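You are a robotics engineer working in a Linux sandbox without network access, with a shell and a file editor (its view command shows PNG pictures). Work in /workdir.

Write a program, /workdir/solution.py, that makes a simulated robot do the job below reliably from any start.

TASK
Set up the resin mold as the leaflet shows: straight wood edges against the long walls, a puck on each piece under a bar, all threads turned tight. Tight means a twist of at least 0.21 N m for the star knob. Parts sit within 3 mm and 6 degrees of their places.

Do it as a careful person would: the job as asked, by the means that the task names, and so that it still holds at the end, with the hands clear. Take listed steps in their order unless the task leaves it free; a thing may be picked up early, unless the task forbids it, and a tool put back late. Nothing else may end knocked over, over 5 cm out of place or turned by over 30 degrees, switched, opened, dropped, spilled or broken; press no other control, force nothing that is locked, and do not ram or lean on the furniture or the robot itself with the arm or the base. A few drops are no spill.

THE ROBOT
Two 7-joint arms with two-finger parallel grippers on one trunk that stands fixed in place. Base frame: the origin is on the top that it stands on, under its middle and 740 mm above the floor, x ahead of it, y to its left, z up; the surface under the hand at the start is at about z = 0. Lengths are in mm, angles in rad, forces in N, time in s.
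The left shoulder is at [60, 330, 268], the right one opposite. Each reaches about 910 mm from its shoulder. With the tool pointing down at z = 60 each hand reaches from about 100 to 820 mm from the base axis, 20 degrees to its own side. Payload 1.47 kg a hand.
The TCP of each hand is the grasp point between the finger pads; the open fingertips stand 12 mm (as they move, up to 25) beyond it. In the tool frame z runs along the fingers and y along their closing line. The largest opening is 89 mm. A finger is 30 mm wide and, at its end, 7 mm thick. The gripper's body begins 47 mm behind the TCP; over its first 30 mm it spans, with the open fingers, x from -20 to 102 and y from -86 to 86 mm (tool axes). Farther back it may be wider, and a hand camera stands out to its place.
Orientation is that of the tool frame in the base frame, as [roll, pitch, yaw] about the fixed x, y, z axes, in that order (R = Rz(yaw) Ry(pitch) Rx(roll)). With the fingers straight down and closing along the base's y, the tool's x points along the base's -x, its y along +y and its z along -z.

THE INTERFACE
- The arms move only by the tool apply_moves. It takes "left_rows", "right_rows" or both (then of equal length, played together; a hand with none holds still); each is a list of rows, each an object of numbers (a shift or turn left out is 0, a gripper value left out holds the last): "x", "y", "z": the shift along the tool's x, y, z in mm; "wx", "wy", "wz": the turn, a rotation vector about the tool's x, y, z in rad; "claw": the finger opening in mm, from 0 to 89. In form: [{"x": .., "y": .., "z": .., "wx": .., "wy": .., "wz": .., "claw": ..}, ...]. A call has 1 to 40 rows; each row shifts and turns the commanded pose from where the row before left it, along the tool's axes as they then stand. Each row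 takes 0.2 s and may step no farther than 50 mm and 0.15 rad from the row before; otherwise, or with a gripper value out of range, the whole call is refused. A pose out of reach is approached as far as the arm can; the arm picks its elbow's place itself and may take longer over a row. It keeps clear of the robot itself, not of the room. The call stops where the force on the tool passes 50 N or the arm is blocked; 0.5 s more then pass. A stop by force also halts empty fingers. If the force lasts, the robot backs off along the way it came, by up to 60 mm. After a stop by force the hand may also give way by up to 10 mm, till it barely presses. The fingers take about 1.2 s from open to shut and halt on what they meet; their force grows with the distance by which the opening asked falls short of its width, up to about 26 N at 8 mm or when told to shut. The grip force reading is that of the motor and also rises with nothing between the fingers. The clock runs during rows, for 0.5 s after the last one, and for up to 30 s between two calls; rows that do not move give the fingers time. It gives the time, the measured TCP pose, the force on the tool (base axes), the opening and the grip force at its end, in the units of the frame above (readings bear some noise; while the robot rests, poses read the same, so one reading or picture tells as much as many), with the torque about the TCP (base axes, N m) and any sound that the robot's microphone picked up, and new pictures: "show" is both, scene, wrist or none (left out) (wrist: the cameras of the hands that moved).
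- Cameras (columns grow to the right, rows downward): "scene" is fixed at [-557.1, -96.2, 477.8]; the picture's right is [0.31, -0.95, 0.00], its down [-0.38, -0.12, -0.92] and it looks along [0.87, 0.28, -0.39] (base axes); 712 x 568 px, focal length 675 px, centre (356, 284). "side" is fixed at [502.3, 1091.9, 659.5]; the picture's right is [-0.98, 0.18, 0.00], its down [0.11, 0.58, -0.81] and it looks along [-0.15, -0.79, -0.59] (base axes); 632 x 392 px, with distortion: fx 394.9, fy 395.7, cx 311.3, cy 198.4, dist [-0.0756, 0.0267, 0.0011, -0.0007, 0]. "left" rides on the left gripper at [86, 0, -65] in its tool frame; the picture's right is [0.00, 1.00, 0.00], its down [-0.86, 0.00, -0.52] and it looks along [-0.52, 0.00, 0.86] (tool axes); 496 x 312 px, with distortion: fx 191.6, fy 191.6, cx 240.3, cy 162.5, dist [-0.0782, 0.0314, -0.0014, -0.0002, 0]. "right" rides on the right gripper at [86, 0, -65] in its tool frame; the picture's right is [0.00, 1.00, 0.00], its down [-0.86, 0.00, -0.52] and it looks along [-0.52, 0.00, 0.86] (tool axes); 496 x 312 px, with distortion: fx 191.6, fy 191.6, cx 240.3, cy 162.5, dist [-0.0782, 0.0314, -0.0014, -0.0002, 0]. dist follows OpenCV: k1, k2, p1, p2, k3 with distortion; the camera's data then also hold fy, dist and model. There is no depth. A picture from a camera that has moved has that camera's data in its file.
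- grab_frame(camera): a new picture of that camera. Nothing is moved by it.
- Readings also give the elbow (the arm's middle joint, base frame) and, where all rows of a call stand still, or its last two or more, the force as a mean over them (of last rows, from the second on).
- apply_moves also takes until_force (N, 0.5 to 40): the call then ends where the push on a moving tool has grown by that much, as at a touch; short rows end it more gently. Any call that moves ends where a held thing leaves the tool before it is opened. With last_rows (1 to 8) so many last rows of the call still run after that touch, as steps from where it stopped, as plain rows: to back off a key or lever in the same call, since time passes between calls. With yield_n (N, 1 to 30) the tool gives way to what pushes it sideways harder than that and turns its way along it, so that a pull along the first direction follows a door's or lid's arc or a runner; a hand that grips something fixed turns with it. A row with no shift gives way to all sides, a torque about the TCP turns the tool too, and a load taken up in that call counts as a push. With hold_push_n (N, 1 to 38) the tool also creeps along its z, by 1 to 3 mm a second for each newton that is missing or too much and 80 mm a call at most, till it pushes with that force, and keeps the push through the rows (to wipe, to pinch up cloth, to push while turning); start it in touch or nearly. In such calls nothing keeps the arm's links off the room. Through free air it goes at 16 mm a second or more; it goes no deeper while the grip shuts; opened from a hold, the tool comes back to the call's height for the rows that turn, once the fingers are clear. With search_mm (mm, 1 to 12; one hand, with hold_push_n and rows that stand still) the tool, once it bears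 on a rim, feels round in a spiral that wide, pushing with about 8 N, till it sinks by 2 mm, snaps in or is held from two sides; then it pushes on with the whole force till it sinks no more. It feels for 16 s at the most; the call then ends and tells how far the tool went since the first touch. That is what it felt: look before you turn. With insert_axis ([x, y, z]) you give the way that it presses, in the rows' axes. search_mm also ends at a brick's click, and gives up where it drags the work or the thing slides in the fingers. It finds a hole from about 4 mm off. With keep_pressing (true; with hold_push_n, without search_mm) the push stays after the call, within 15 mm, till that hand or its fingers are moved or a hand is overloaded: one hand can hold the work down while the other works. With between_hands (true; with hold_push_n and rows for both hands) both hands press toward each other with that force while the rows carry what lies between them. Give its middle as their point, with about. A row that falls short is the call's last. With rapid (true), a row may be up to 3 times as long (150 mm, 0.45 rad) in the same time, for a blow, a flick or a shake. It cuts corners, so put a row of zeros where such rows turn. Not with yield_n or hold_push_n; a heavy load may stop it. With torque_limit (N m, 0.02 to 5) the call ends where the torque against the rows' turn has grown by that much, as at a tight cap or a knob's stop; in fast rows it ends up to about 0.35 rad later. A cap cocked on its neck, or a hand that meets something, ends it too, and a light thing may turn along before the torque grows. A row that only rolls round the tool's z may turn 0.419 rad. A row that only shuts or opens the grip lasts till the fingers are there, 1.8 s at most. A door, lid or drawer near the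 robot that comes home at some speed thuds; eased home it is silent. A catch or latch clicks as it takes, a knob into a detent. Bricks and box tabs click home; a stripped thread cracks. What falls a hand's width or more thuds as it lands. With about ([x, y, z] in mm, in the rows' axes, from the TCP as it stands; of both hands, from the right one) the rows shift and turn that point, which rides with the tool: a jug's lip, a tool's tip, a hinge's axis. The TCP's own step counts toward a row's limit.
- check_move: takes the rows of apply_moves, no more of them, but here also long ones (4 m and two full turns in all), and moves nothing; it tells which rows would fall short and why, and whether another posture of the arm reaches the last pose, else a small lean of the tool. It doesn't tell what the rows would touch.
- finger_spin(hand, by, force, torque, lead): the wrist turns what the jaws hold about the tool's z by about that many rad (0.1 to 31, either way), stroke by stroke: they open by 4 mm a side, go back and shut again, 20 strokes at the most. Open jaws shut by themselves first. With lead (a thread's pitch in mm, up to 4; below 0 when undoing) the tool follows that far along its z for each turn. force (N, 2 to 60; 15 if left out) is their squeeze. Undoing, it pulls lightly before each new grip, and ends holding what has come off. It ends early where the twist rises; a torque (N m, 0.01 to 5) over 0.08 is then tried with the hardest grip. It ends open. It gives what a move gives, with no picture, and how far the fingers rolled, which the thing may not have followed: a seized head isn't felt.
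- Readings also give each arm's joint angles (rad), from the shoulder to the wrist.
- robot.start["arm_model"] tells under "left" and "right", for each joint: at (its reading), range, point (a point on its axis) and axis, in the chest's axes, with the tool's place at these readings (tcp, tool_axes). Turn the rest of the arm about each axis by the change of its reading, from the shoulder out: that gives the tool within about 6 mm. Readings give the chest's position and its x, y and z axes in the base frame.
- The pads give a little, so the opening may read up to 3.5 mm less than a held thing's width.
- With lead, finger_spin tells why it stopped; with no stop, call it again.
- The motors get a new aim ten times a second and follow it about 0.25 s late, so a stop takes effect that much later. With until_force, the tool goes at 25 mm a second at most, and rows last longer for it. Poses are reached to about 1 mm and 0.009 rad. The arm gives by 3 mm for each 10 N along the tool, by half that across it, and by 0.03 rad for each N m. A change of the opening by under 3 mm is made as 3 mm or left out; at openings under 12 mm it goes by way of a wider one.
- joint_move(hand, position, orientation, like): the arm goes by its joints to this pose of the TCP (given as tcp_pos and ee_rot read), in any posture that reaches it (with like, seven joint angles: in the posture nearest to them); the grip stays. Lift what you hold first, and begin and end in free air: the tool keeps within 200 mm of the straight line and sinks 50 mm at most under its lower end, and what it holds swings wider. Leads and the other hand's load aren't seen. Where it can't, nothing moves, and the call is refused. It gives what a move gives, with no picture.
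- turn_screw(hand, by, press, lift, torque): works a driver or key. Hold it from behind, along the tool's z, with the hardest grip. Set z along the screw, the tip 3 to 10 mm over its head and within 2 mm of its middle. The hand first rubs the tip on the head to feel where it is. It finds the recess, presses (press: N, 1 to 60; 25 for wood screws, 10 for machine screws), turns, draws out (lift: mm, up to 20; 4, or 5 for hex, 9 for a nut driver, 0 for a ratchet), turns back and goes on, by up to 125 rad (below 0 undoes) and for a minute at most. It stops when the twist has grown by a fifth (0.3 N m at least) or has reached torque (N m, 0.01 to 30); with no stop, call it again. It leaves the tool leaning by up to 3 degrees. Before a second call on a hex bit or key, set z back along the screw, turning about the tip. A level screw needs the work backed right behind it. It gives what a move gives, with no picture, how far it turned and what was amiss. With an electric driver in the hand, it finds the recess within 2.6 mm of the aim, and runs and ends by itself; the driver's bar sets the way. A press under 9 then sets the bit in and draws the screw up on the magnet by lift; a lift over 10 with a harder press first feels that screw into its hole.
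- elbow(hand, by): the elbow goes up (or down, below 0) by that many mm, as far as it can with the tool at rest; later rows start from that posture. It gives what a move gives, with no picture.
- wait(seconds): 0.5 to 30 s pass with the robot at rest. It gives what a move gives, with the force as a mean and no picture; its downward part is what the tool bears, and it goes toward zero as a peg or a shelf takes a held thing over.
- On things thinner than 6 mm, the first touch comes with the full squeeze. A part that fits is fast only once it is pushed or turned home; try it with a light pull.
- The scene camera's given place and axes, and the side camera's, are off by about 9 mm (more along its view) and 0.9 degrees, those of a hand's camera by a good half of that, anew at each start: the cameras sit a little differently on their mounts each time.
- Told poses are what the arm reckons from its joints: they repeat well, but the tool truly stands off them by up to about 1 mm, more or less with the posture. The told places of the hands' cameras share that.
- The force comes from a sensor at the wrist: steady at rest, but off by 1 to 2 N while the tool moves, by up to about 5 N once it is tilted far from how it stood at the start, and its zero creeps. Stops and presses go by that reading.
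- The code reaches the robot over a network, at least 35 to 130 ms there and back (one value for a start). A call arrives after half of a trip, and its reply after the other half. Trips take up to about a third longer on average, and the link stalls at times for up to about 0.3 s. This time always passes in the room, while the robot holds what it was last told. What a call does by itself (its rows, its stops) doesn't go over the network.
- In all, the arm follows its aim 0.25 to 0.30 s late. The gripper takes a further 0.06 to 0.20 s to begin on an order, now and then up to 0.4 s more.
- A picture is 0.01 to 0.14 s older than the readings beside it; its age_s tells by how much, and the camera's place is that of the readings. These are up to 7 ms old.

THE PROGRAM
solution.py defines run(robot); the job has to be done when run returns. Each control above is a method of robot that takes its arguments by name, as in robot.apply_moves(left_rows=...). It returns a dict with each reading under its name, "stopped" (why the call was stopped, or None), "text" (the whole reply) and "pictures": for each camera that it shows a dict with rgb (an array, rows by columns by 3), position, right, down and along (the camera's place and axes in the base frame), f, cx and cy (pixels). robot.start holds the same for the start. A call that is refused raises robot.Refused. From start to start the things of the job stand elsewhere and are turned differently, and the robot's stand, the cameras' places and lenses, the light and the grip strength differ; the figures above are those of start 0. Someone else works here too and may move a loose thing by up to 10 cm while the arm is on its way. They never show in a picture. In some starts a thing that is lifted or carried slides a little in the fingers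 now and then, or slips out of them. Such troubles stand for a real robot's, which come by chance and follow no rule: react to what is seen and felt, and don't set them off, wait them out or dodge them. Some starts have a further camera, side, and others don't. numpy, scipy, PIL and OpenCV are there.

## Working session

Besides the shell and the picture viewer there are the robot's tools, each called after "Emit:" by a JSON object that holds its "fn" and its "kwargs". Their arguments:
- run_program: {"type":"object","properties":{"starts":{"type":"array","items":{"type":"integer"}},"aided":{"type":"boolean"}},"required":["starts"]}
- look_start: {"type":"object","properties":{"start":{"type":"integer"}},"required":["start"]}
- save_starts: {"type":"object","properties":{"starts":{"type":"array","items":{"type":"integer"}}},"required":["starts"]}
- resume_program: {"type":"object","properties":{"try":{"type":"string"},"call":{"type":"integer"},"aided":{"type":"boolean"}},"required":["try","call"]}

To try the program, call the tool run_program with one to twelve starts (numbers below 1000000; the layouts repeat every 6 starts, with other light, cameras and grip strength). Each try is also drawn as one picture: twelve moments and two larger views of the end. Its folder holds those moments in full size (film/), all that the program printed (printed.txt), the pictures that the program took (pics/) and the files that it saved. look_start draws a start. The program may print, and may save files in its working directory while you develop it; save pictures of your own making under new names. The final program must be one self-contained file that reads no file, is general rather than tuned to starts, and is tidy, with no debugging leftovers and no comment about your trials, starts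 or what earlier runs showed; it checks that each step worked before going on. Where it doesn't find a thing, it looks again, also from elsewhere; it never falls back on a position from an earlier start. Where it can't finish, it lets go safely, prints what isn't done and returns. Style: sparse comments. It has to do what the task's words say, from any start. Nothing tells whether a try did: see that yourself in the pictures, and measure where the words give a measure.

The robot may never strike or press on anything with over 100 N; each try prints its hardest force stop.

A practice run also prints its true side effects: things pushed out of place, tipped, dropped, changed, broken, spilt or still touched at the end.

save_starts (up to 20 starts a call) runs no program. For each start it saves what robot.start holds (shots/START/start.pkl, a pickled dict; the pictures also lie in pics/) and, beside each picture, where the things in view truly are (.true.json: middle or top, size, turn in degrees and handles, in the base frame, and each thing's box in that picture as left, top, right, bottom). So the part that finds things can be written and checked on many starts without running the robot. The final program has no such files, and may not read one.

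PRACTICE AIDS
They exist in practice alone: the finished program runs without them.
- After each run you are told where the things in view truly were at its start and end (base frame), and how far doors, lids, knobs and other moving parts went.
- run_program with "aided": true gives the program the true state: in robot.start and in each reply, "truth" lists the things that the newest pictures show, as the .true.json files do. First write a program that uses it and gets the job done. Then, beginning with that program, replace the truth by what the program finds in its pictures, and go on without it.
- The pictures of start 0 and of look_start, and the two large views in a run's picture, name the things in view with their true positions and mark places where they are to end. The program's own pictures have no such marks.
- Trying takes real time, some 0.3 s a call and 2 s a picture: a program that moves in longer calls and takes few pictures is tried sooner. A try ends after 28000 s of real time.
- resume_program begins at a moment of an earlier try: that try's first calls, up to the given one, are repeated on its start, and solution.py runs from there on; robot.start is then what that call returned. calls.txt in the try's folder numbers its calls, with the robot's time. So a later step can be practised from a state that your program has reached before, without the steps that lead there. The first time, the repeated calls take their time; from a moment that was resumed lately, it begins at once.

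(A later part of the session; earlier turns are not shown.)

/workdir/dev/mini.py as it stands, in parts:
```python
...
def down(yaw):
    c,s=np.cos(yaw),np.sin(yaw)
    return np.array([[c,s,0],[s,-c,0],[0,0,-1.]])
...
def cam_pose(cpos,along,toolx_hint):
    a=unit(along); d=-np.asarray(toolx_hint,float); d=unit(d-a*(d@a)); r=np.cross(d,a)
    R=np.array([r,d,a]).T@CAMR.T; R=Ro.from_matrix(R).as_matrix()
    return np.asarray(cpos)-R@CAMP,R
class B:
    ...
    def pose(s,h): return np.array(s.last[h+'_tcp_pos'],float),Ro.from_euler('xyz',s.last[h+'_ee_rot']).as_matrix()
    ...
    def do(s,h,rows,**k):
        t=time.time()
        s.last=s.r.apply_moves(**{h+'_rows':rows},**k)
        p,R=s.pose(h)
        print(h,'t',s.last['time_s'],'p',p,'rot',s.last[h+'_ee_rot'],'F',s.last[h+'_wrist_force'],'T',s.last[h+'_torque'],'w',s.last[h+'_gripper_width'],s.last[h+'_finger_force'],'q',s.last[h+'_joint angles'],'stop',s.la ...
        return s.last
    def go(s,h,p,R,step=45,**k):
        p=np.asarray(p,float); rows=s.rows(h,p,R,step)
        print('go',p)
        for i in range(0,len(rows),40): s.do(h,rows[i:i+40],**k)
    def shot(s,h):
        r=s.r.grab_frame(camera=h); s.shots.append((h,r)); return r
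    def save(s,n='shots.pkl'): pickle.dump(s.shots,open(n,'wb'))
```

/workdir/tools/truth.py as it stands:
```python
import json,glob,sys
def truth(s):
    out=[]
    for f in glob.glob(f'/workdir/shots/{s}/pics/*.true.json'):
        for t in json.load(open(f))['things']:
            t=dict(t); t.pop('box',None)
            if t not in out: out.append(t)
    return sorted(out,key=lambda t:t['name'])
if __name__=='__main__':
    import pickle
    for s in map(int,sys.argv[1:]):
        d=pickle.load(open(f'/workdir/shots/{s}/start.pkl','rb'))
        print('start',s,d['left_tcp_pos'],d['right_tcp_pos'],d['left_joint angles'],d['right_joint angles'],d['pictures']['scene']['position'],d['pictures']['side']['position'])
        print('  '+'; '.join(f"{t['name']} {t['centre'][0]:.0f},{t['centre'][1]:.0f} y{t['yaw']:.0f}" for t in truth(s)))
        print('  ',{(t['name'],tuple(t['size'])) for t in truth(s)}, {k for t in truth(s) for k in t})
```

```bash
cd /workdir; ls -R runs/003_start0 | head -70; head -12 runs/003_start0/printed.txt; cat runs/003_start0/calls.txt | head -8 | cut -c1-300; cat > tools/grid.py <<'E'
import sys,cv2,numpy as np
# grid.py out cols scale rot180 files...
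out,cols,sc,rot=sys.argv[1],int(sys.argv[2]),float(sys.argv[3]),int(sys.argv[4])
ims=[cv2.imread(f) for f in sys.argv[5:]]
ims=[cv2.resize(i[::-1,::-1] if rot else i,None,fx=sc,fy=sc,interpolation=cv2.INTER_CUBIC if sc>1 else cv2.INTER_AREA) for i in ims]
h=max(i.shape[0] for i in ims); w=max(i.shape[1] for i in ims)
M=np.zeros((h*((len(ims)+cols-1)//cols),w*cols,3),np.uint8)
for k,i in enumerate(ims):
    i=np.ascontiguousarray(i); cv2.putText(i,sys.argv[5+k].split('/')[-1][:-4],(4,14),0,.45,(0,255,255),1)
    M[k//cols*h:k//cols*h+i.shape[0],k%cols*w:k%cols*w+i.shape[1]]=i
cv2.imwrite(out,M)
E
```

```text
runs/003_start0:
calls.txt
film
film.png
pics
printed.txt
shots.pkl
solution.py

runs/003_start0/film:
00_0s.png
01_0s.png
02_6s.png
03_6s.png
04_6s.png
05_12s.png
06_12s.png
07_18s.png
08_18s.png
09_18s.png
10_22s.png
11_22s.png

runs/003_start0/pics:
000_left.json
000_left.png
000_right.json
000_right.png
000_scene.json
000_scene.png
000_side.json
000_side.png
005_left.json
005_left.png
007_left.json
007_left.png
010_left.json
010_left.png
012_left.json
012_left.png
014_left.json
014_left.png
016_left.json
016_left.png
019_left.json
019_left.png
021_left.json
021_left.png
023_left.json
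023_left.png
025_left.json
025_left.png
/workdir/runs/003_start0 ['.link', 'solution.py', 'printed.txt', 'pics'] True
[-0.62  0.63  0.47]
go [ 250. -330.  380.]
right t 2.8 p [ 249.1 -329.8  379.2] rot [3.14, 0.002, -3.141] F [0.2, 0.2, -0.1] T [-0.02, 0.03, 0.01] w 88.7 0.1 q [0.531, -0.997, -0.232, 2.307, -0.199, 1.812, -2.787] stop None real 1.5
go [581.91 151.75 348.85]
left t 6.2 p [581.2 152.7 349. ] rot [3.14, 0.346, 2.348] F [-0.2, -0.1, 0.1] T [0.02, -0.04, 0.0] w 88.7 0.1 q [-0.342, 0.003, 0.609, 1.792, 0.194, 1.052, 2.543] stop None real 1.7
go [611.91 121.75 268.85]
left t 8.3 p [611.7 120.9 269.2] rot [3.14, 0.346, 2.348] F [0.0, 0.2, 0.1] T [0.0, 0.0, -0.02] w 88.7 0.2 q [-0.258, 0.192, 0.618, 1.834, 0.051, 0.84, 2.653] stop None real 1.2
cam in tool [ 86.33  -0.39 -65.14] [-0.52  0.    0.86]
go [542.48  53.28 268.85]
left t 10.6 p [542.7  52.9 268.1] rot [-3.138, 0.342, 2.351] F [-0.2, 0.1, 0.2] T [0.0, -0.02, -0.01] w 88.7 0.1 q [-0.175, 0.051, 0.675, 1.988, 0.098, 0.789, 2.787] stop None real 1.1
cam in tool [ 86.26  -0.77 -65.1 ] [-0.52  0.    0.86]
1 2.8 s apply_moves
2 6.2 s apply_moves
3 8.3 s apply_moves
4 8.4 s grab_frame
5 10.6 s apply_moves
6 10.6 s grab_frame
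7 11.9 s apply_moves
8 12.0 s grab_frame
```

```bash
cd /workdir; P=runs/003_start0/pics; python3 tools/grid.py view/a.png 2 2 1 $P/005_left.png $P/010_left.png $P/014_left.png $P/019_left.png;  python3 tools/grid.py view/b.png 2 2 1 $P/012_left.png $P/016_left.png $P/023_left.png $P/025_left.png
```

```text
(no output)
```

View /workdir/view/a.png

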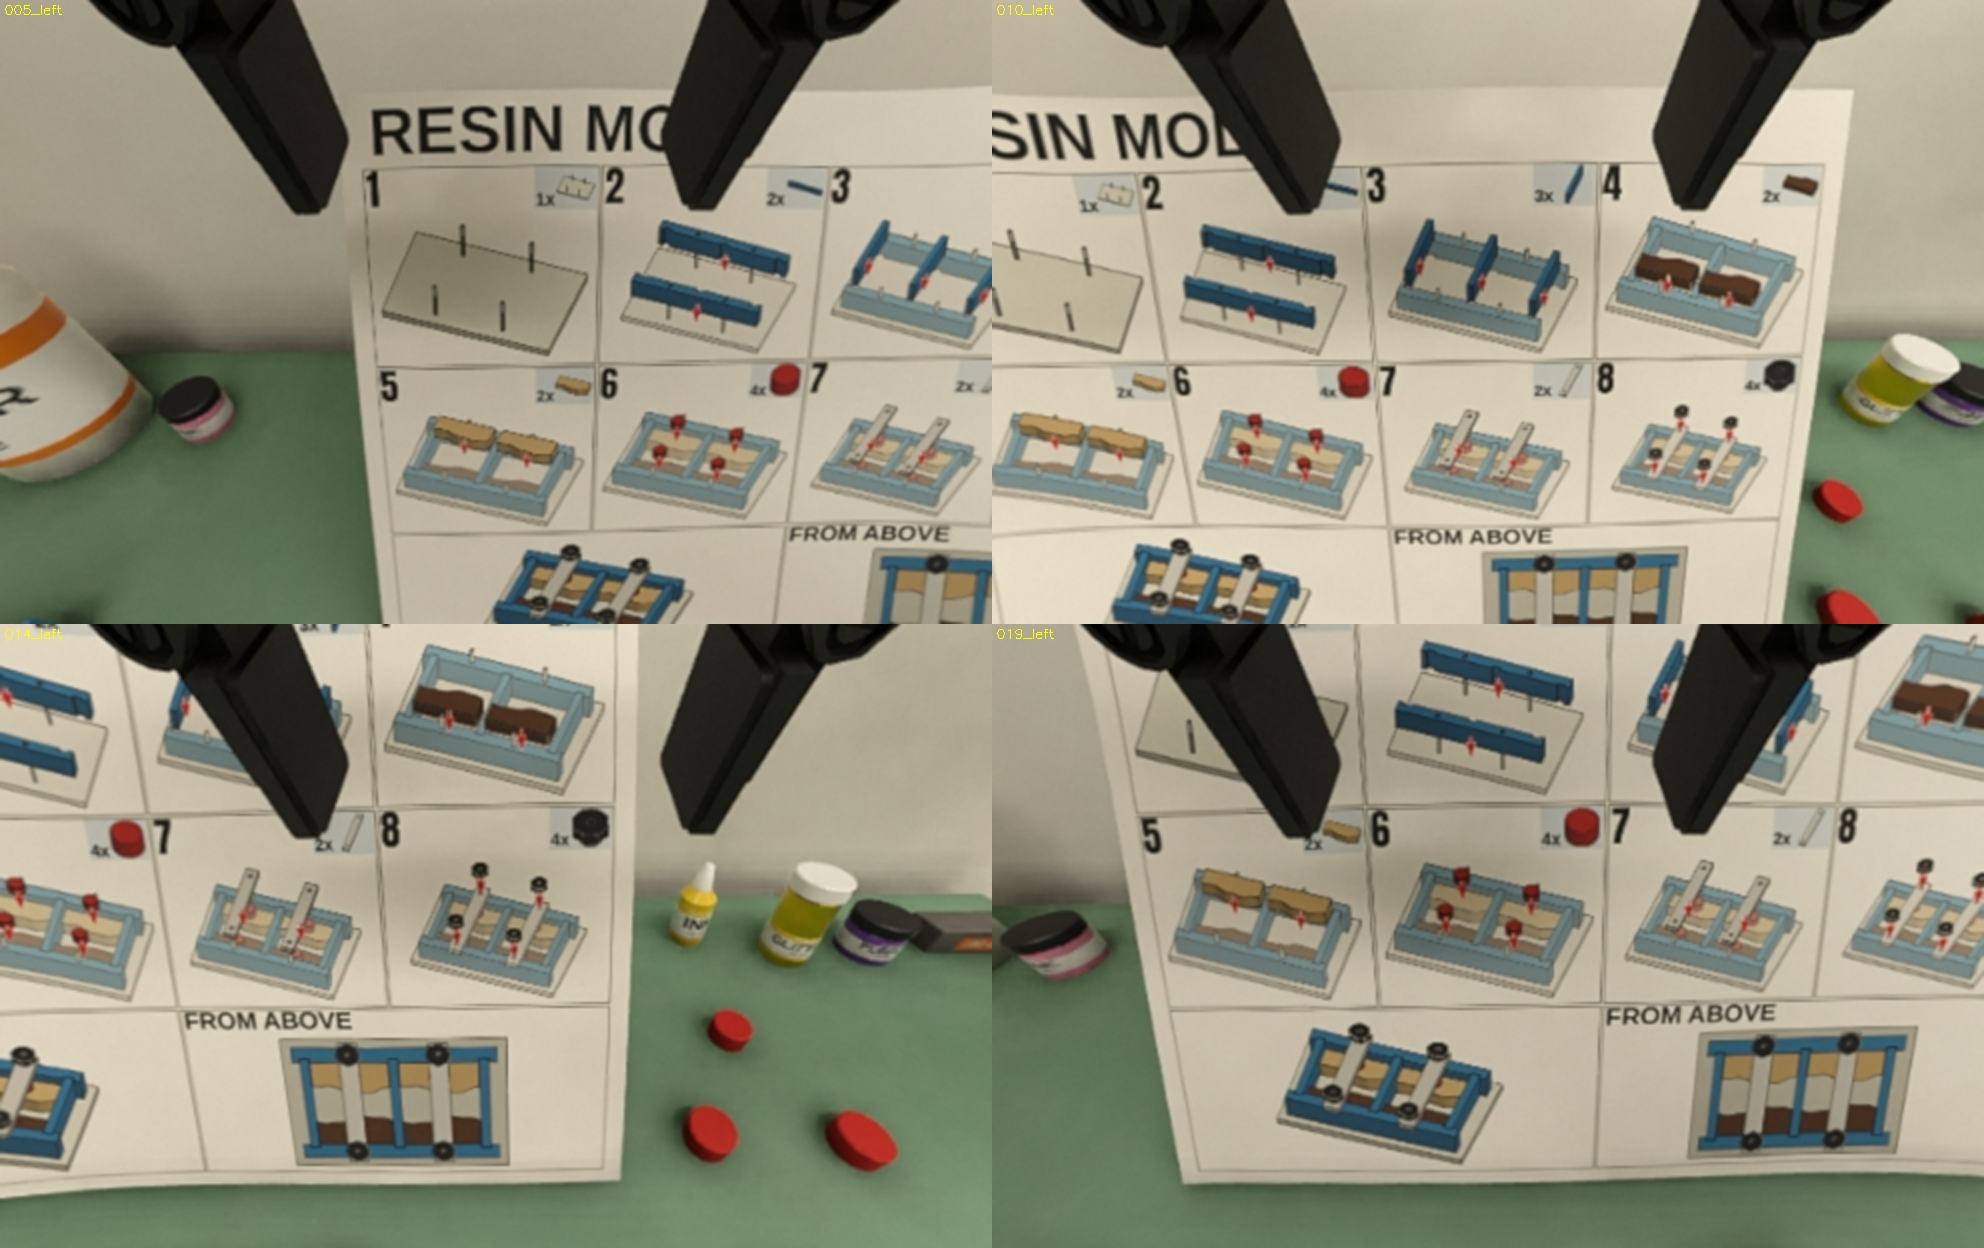

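View /workdir/view/b.png

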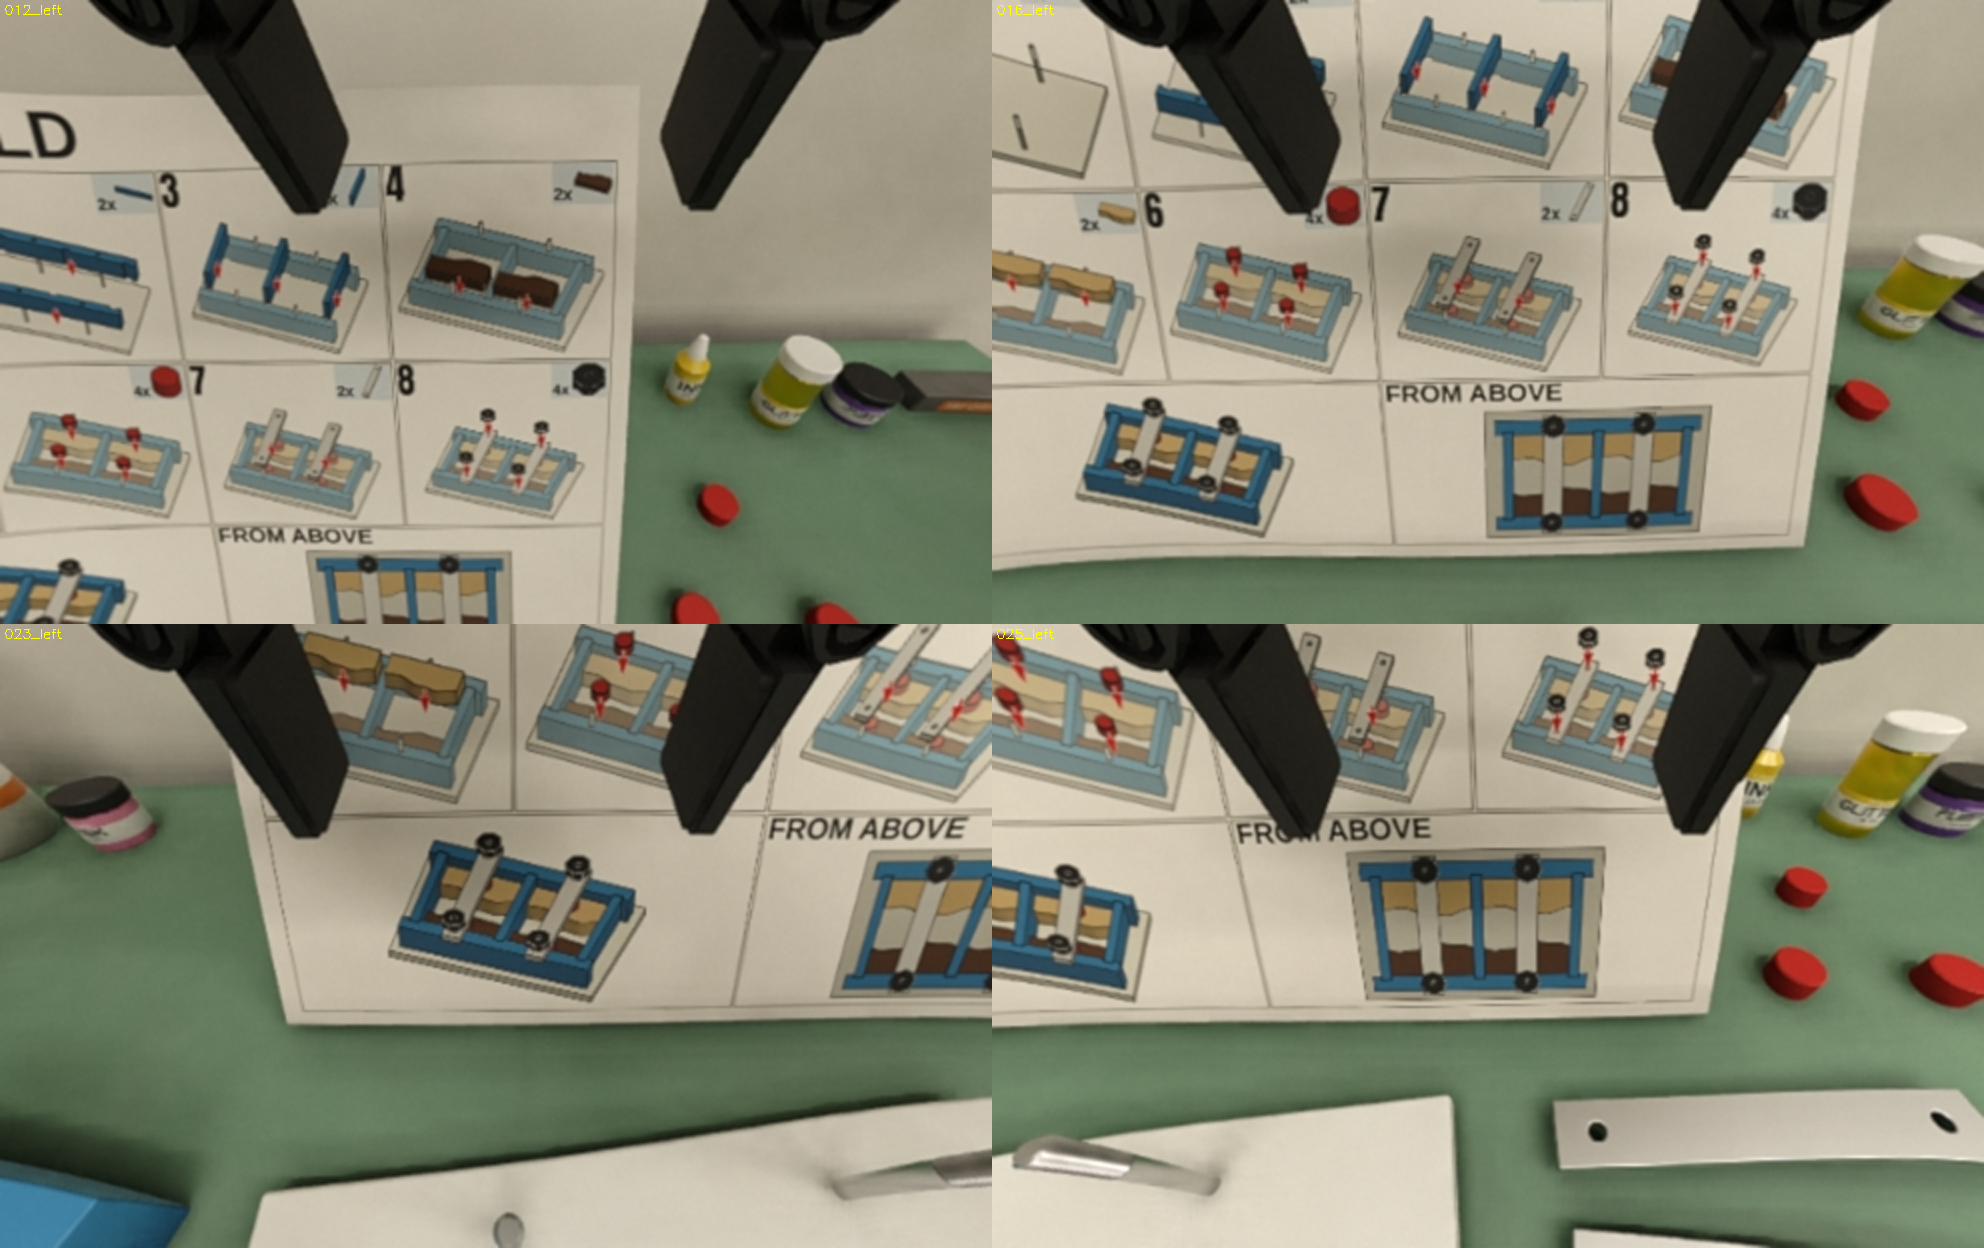

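View /workdir/runs/003_start0/film.png

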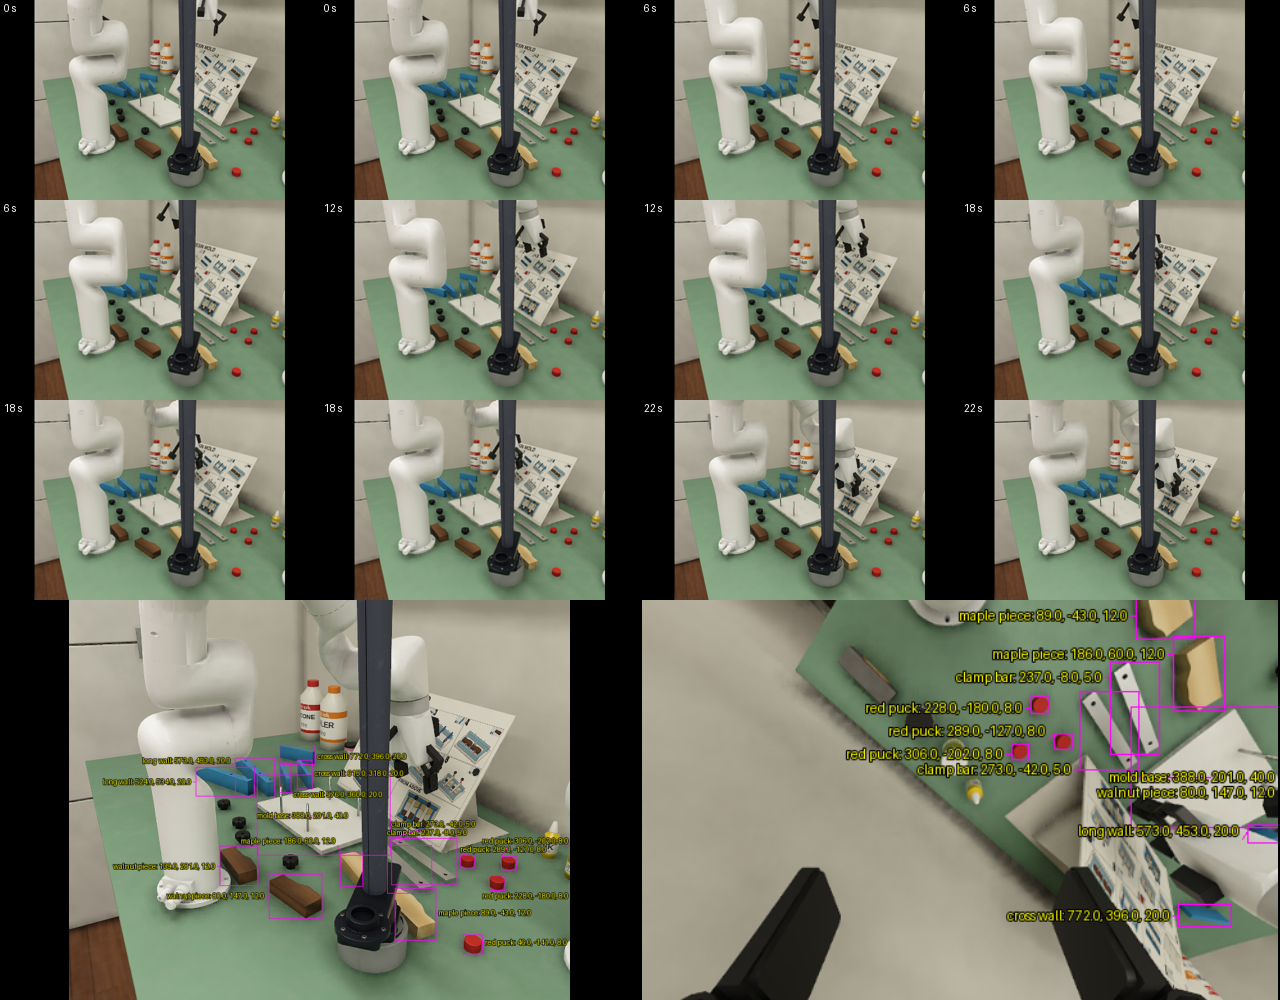

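```bash
cd /workdir
cat dev/mini.py > solution.py; cat >> solution.py <<'E'
def run(robot):
    b=B(robot)
    def view(h,pt,yaw,dist,tilt):
        # camera looks at pt from dist; tilt = camera's lean from the vertical
        x=np.array([np.cos(yaw),np.sin(yaw),0]); a=-x*np.sin(tilt)+np.array([0,0,-np.cos(tilt)])
        p,R=cam_pose(np.array(pt,float)-a*dist,a,x)
        b.go(h,p,R); b.do(h,[{},{}]); r=b.shot(h); b.shots[-1]=(h,r,b.last)
    r=np.radians
    b.go('right',[250,-330,380],b.pose('right')[1])
    c=np.array([388,201,12.]); ex=np.array([np.cos(r(-129)),np.sin(r(-129)),0]); ey=np.array([-ex[1],ex[0],0])
    for yaw,d,t in [(180,330,31),(180,260,10),(141,250,31),(100,280,31),(51,300,31),(51,260,5),(141,240,5),(200,250,20),(231,300,31),(231,260,10)]:
        view('left',c,r(yaw),d,r(t))
    for sx,sy in [(1,1),(1,-1),(-1,-1),(-1,1)]:
        view('left',c+ex*56*sx+ey*68*sy+[0,0,45],r(141),135,r(45))
    view('left',[540,480,40],r(150),250,r(10))
    view('left',[524,534,40],r(158),150,r(10))
    view('left',[573,453,40],r(135),150,r(10))
    view('left',[573,453,30],r(135),170,r(45))
    view('left',[595,340,40],r(125),150,r(10))
    view('left',[330,340,20],r(141),230,r(10))
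    view('left',[395,395,20],r(141),135,r(10))
    view('left',[395,395,15],r(141),135,r(50))
    b.go('left',[350,450,350],down(r(180)))
    view('right',[250,-25,10],r(225),250,r(10))
    view('right',[250,-25,10],r(180),150,r(10))
    view('right',[186,60,24],r(270),150,r(10))
    view('right',[186,60,24],r(290),140,r(10))
    view('right',[260,-160,16],r(225),150,r(10))
    b.save()
E
```

```text
(no output)
```

Emit:
{"fn": "run_program", "kwargs": {"starts": [0]}}

```text
start 0: the program ran to its end; ended at 88 s after 83 calls; force stops 0; side effects: none; picture: runs/004_start0/film.png
truly, at the start (base frame, mm): mold base middle [388.0, 201.0, 40.0], turned -129.0 degrees; long wall middle [524.0, 534.0, 20.0], turned -112.0 degrees; long wall middle [573.0, 453.0, 20.0], turned -135.0 degrees; cross wall middle [576.0, 360.0, 20.0], turned -60.0 degrees; cross wall middle [615.0, 318.0, 20.0], turned -57.0 degrees; cross wall middle [772.0, 396.0, 20.0], turned -14.0 degrees; walnut piece middle [139.0, 281.0, 12.0], turned -133.0 degrees; red puck middle [289.0, -127.0, 8.0], turned -123.0 degrees; walnut piece middle [80.0, 147.0, 12.0], turned -121.0 degrees; red puck middle [46.0, -141.0, 8.0], turned -111.0 degrees; maple piece middle [186.0, 60.0, 12.0], turned -142.0 degrees; red puck middle [228.0, -180.0, 8.0], turned -120.0 degrees; maple piece middle [89.0, -43.0, 12.0], turned -138.0 degrees; red puck middle [306.0, -202.0, 8.0], turned -142.0 degrees; clamp bar middle [237.0, -8.0, 5.0], turned -51.0 degrees; clamp bar middle [273.0, -42.0, 5.0], turned -45.0 degrees
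truly, at the end (base frame, mm): mold base middle [388.0, 201.0, 40.0], turned -129.0 degrees; long wall middle [524.0, 534.0, 20.0], turned -112.0 degrees; long wall middle [573.0, 453.0, 20.0], turned -135.0 degrees; cross wall middle [576.0, 360.0, 20.0], turned -60.0 degrees; cross wall middle [615.0, 318.0, 20.0], turned -57.0 degrees; cross wall middle [772.0, 396.0, 20.0], turned -14.0 degrees; walnut piece middle [139.0, 281.0, 12.0], turned -133.0 degrees; red puck middle [289.0, -127.0, 8.0], turned -123.0 degrees; walnut piece middle [80.0, 147.0, 12.0], turned -121.0 degrees; red puck middle [46.0, -141.0, 8.0], turned -111.0 degrees; maple piece middle [186.0, 60.0, 12.0], turned -142.0 degrees; red puck middle [228.0, -180.0, 8.0], turned -120.0 degrees; maple piece middle [89.0, -43.0, 12.0], turned -138.0 degrees; red puck middle [306.0, -202.0, 8.0], turned -142.0 degrees; clamp bar middle [237.0, -8.0, 5.0], turned -51.0 degrees; clamp bar middle [273.0, -42.0, 5.0], turned -45.0 degrees
 T [-0.03, -0.03, -0.02] w 88.7 0.1 q [-1.749, -1.452, 1.403, 2.737, 1.672, 1.667, 1.122] stop None real 0.8
left t 69.5 p [394.6 395.5  68.4] rot [3.133, 0.331, 2.461] F [-0.3, 0.0, 0.0] T [0.01, -0.05, -0.01] w 88.7 0.0 q [-1.749, -1.452, 1.403, 2.735, 1.672, 1.665, 1.124] stop None real 0.6
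go [350. 450. 350.]
left t 71.8 p [351.4 452.  350.4] rot [-3.134, -0.004, -3.142] F [-0.1, 0.0, -0.2] T [-0.01, -0.02, -0.01] w 88.7 0.1 q [-2.093, -1.26, 0.749, 2.087, 0.813, 2.053, 1.775] stop None real 1.1
go [259.46 -15.54 164.57]
right t 74.3 p [259.7 -15.5 164.6] rot [-3.14, -0.37, -2.358] F [-0.2, -0.2, 0.6] T [0.05, -0.07, 0.0] w 88.7 0.0 q [0.96, 0.045, 0.007, 2.147, 0.066, 1.314, -2.988] stop None real 1.2
right t 75.3 p [259.7 -15.6 165.1] rot [-3.14, -0.367, -2.36] F [0.2, -0.3, 0.4] T [0.06, -0.01, -0.02] w 88.7 0.0 q [0.958, 0.042, 0.007, 2.15, 0.066, 1.312, -2.986] stop None real 0.6
go [280.74 -25.    66.09]
right t 78.1 p [279.8 -24.8  64.7] rot [-3.136, -0.372, 3.141] F [0.6, -0.1, 0.3] T [0.01, 0.05, 0.0] w 88.7 0.1 q [0.867, 0.164, -0.052, 2.344, 0.342, 0.929, -2.574] stop None real 1.2
right t 79.1 p [280.  -24.7  64.9] rot [-3.136, -0.372, 3.141] F [0.2, -0.2, 0.5] T [0.02, 0.0, 0.0] w 88.7 0.1 q [0.867, 0.164, -0.052, 2.344, 0.342, 0.929, -2.576] stop None real 0.5
go [186.    90.74  80.09]
right t 80.9 p [244.7  17.7  71.5] rot [3.14, -0.37, -2.55] F [-0.1, -0.2, 0.3] T [0.03, -0.04, -0.01] w 88.7 0.0 q [0.942, 0.248, 0.066, 2.192, 0.154, 1.047, -2.824] stop None real 0.9
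right t 81.9 p [244.7  17.6  71.5] rot [3.14, -0.37, -2.552] F [0.0, 0.0, 0.3] T [0.01, -0.04, 0.0] w 88.7 0.2 q [0.942, 0.248, 0.066, 2.194, 0.154, 1.045, -2.824] stop None real 0.6
go [174.89  90.52  70.24]
right t 82.8 p [244.7  17.7  71.5] rot [3.14, -0.37, -2.552] F [0.0, 0.0, 0.3] T [0.01, -0.04, 0.0] w 88.7 0.1 q [0.942, 0.248, 0.066, 2.192, 0.154, 1.045, -2.824] stop None real 0.5
right t 83.9 p [244.7  17.7  71.5] rot [3.14, -0.37, -2.552] F [0.1, 0.1, 0.3] T [0.0, -0.02, 0.0] w 88.7 0.1 q [0.942, 0.248, 0.066, 2.192, 0.154, 1.045, -2.824] stop None real 0.5
go [ 281.73 -138.27   72.09]
right t 86.7 p [ 281.6 -138.2   72.4] rot [-3.138, -0.363, -2.352] F [-0.1, 0.0, 0.6] T [0.03, -0.05, 0.0] w 88.7 0.0 q [-0.977, 0.159, 1.702, 2.534, -0.206, 1.005, -3.033] stop None real 1.3
right t 87.8 p [ 281.9 -138.1   72.5] rot [-3.136, -0.363, -2.355] F [0.1, -0.1, 0.6] T [0.05, -0.03, -0.01] w 88.7 0.1 q [-0.972, 0.157, 1.696, 2.532, -0.204, 1.007, -3.033] stop None real 0.6
```

```bash
cd /workdir; P=runs/004_start0/pics; F=($(ls $P/*.png | grep -v /000_)); echo ${#F[@]}; python3 tools/grid.py view/a.png 4 1 0 ${F[@]:0:16};  python3 tools/grid.py view/b.png 3 1.3 0 ${F[@]:16:12}; grep -c . runs/004_start0/printed.txt
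```

```text
27
85
```

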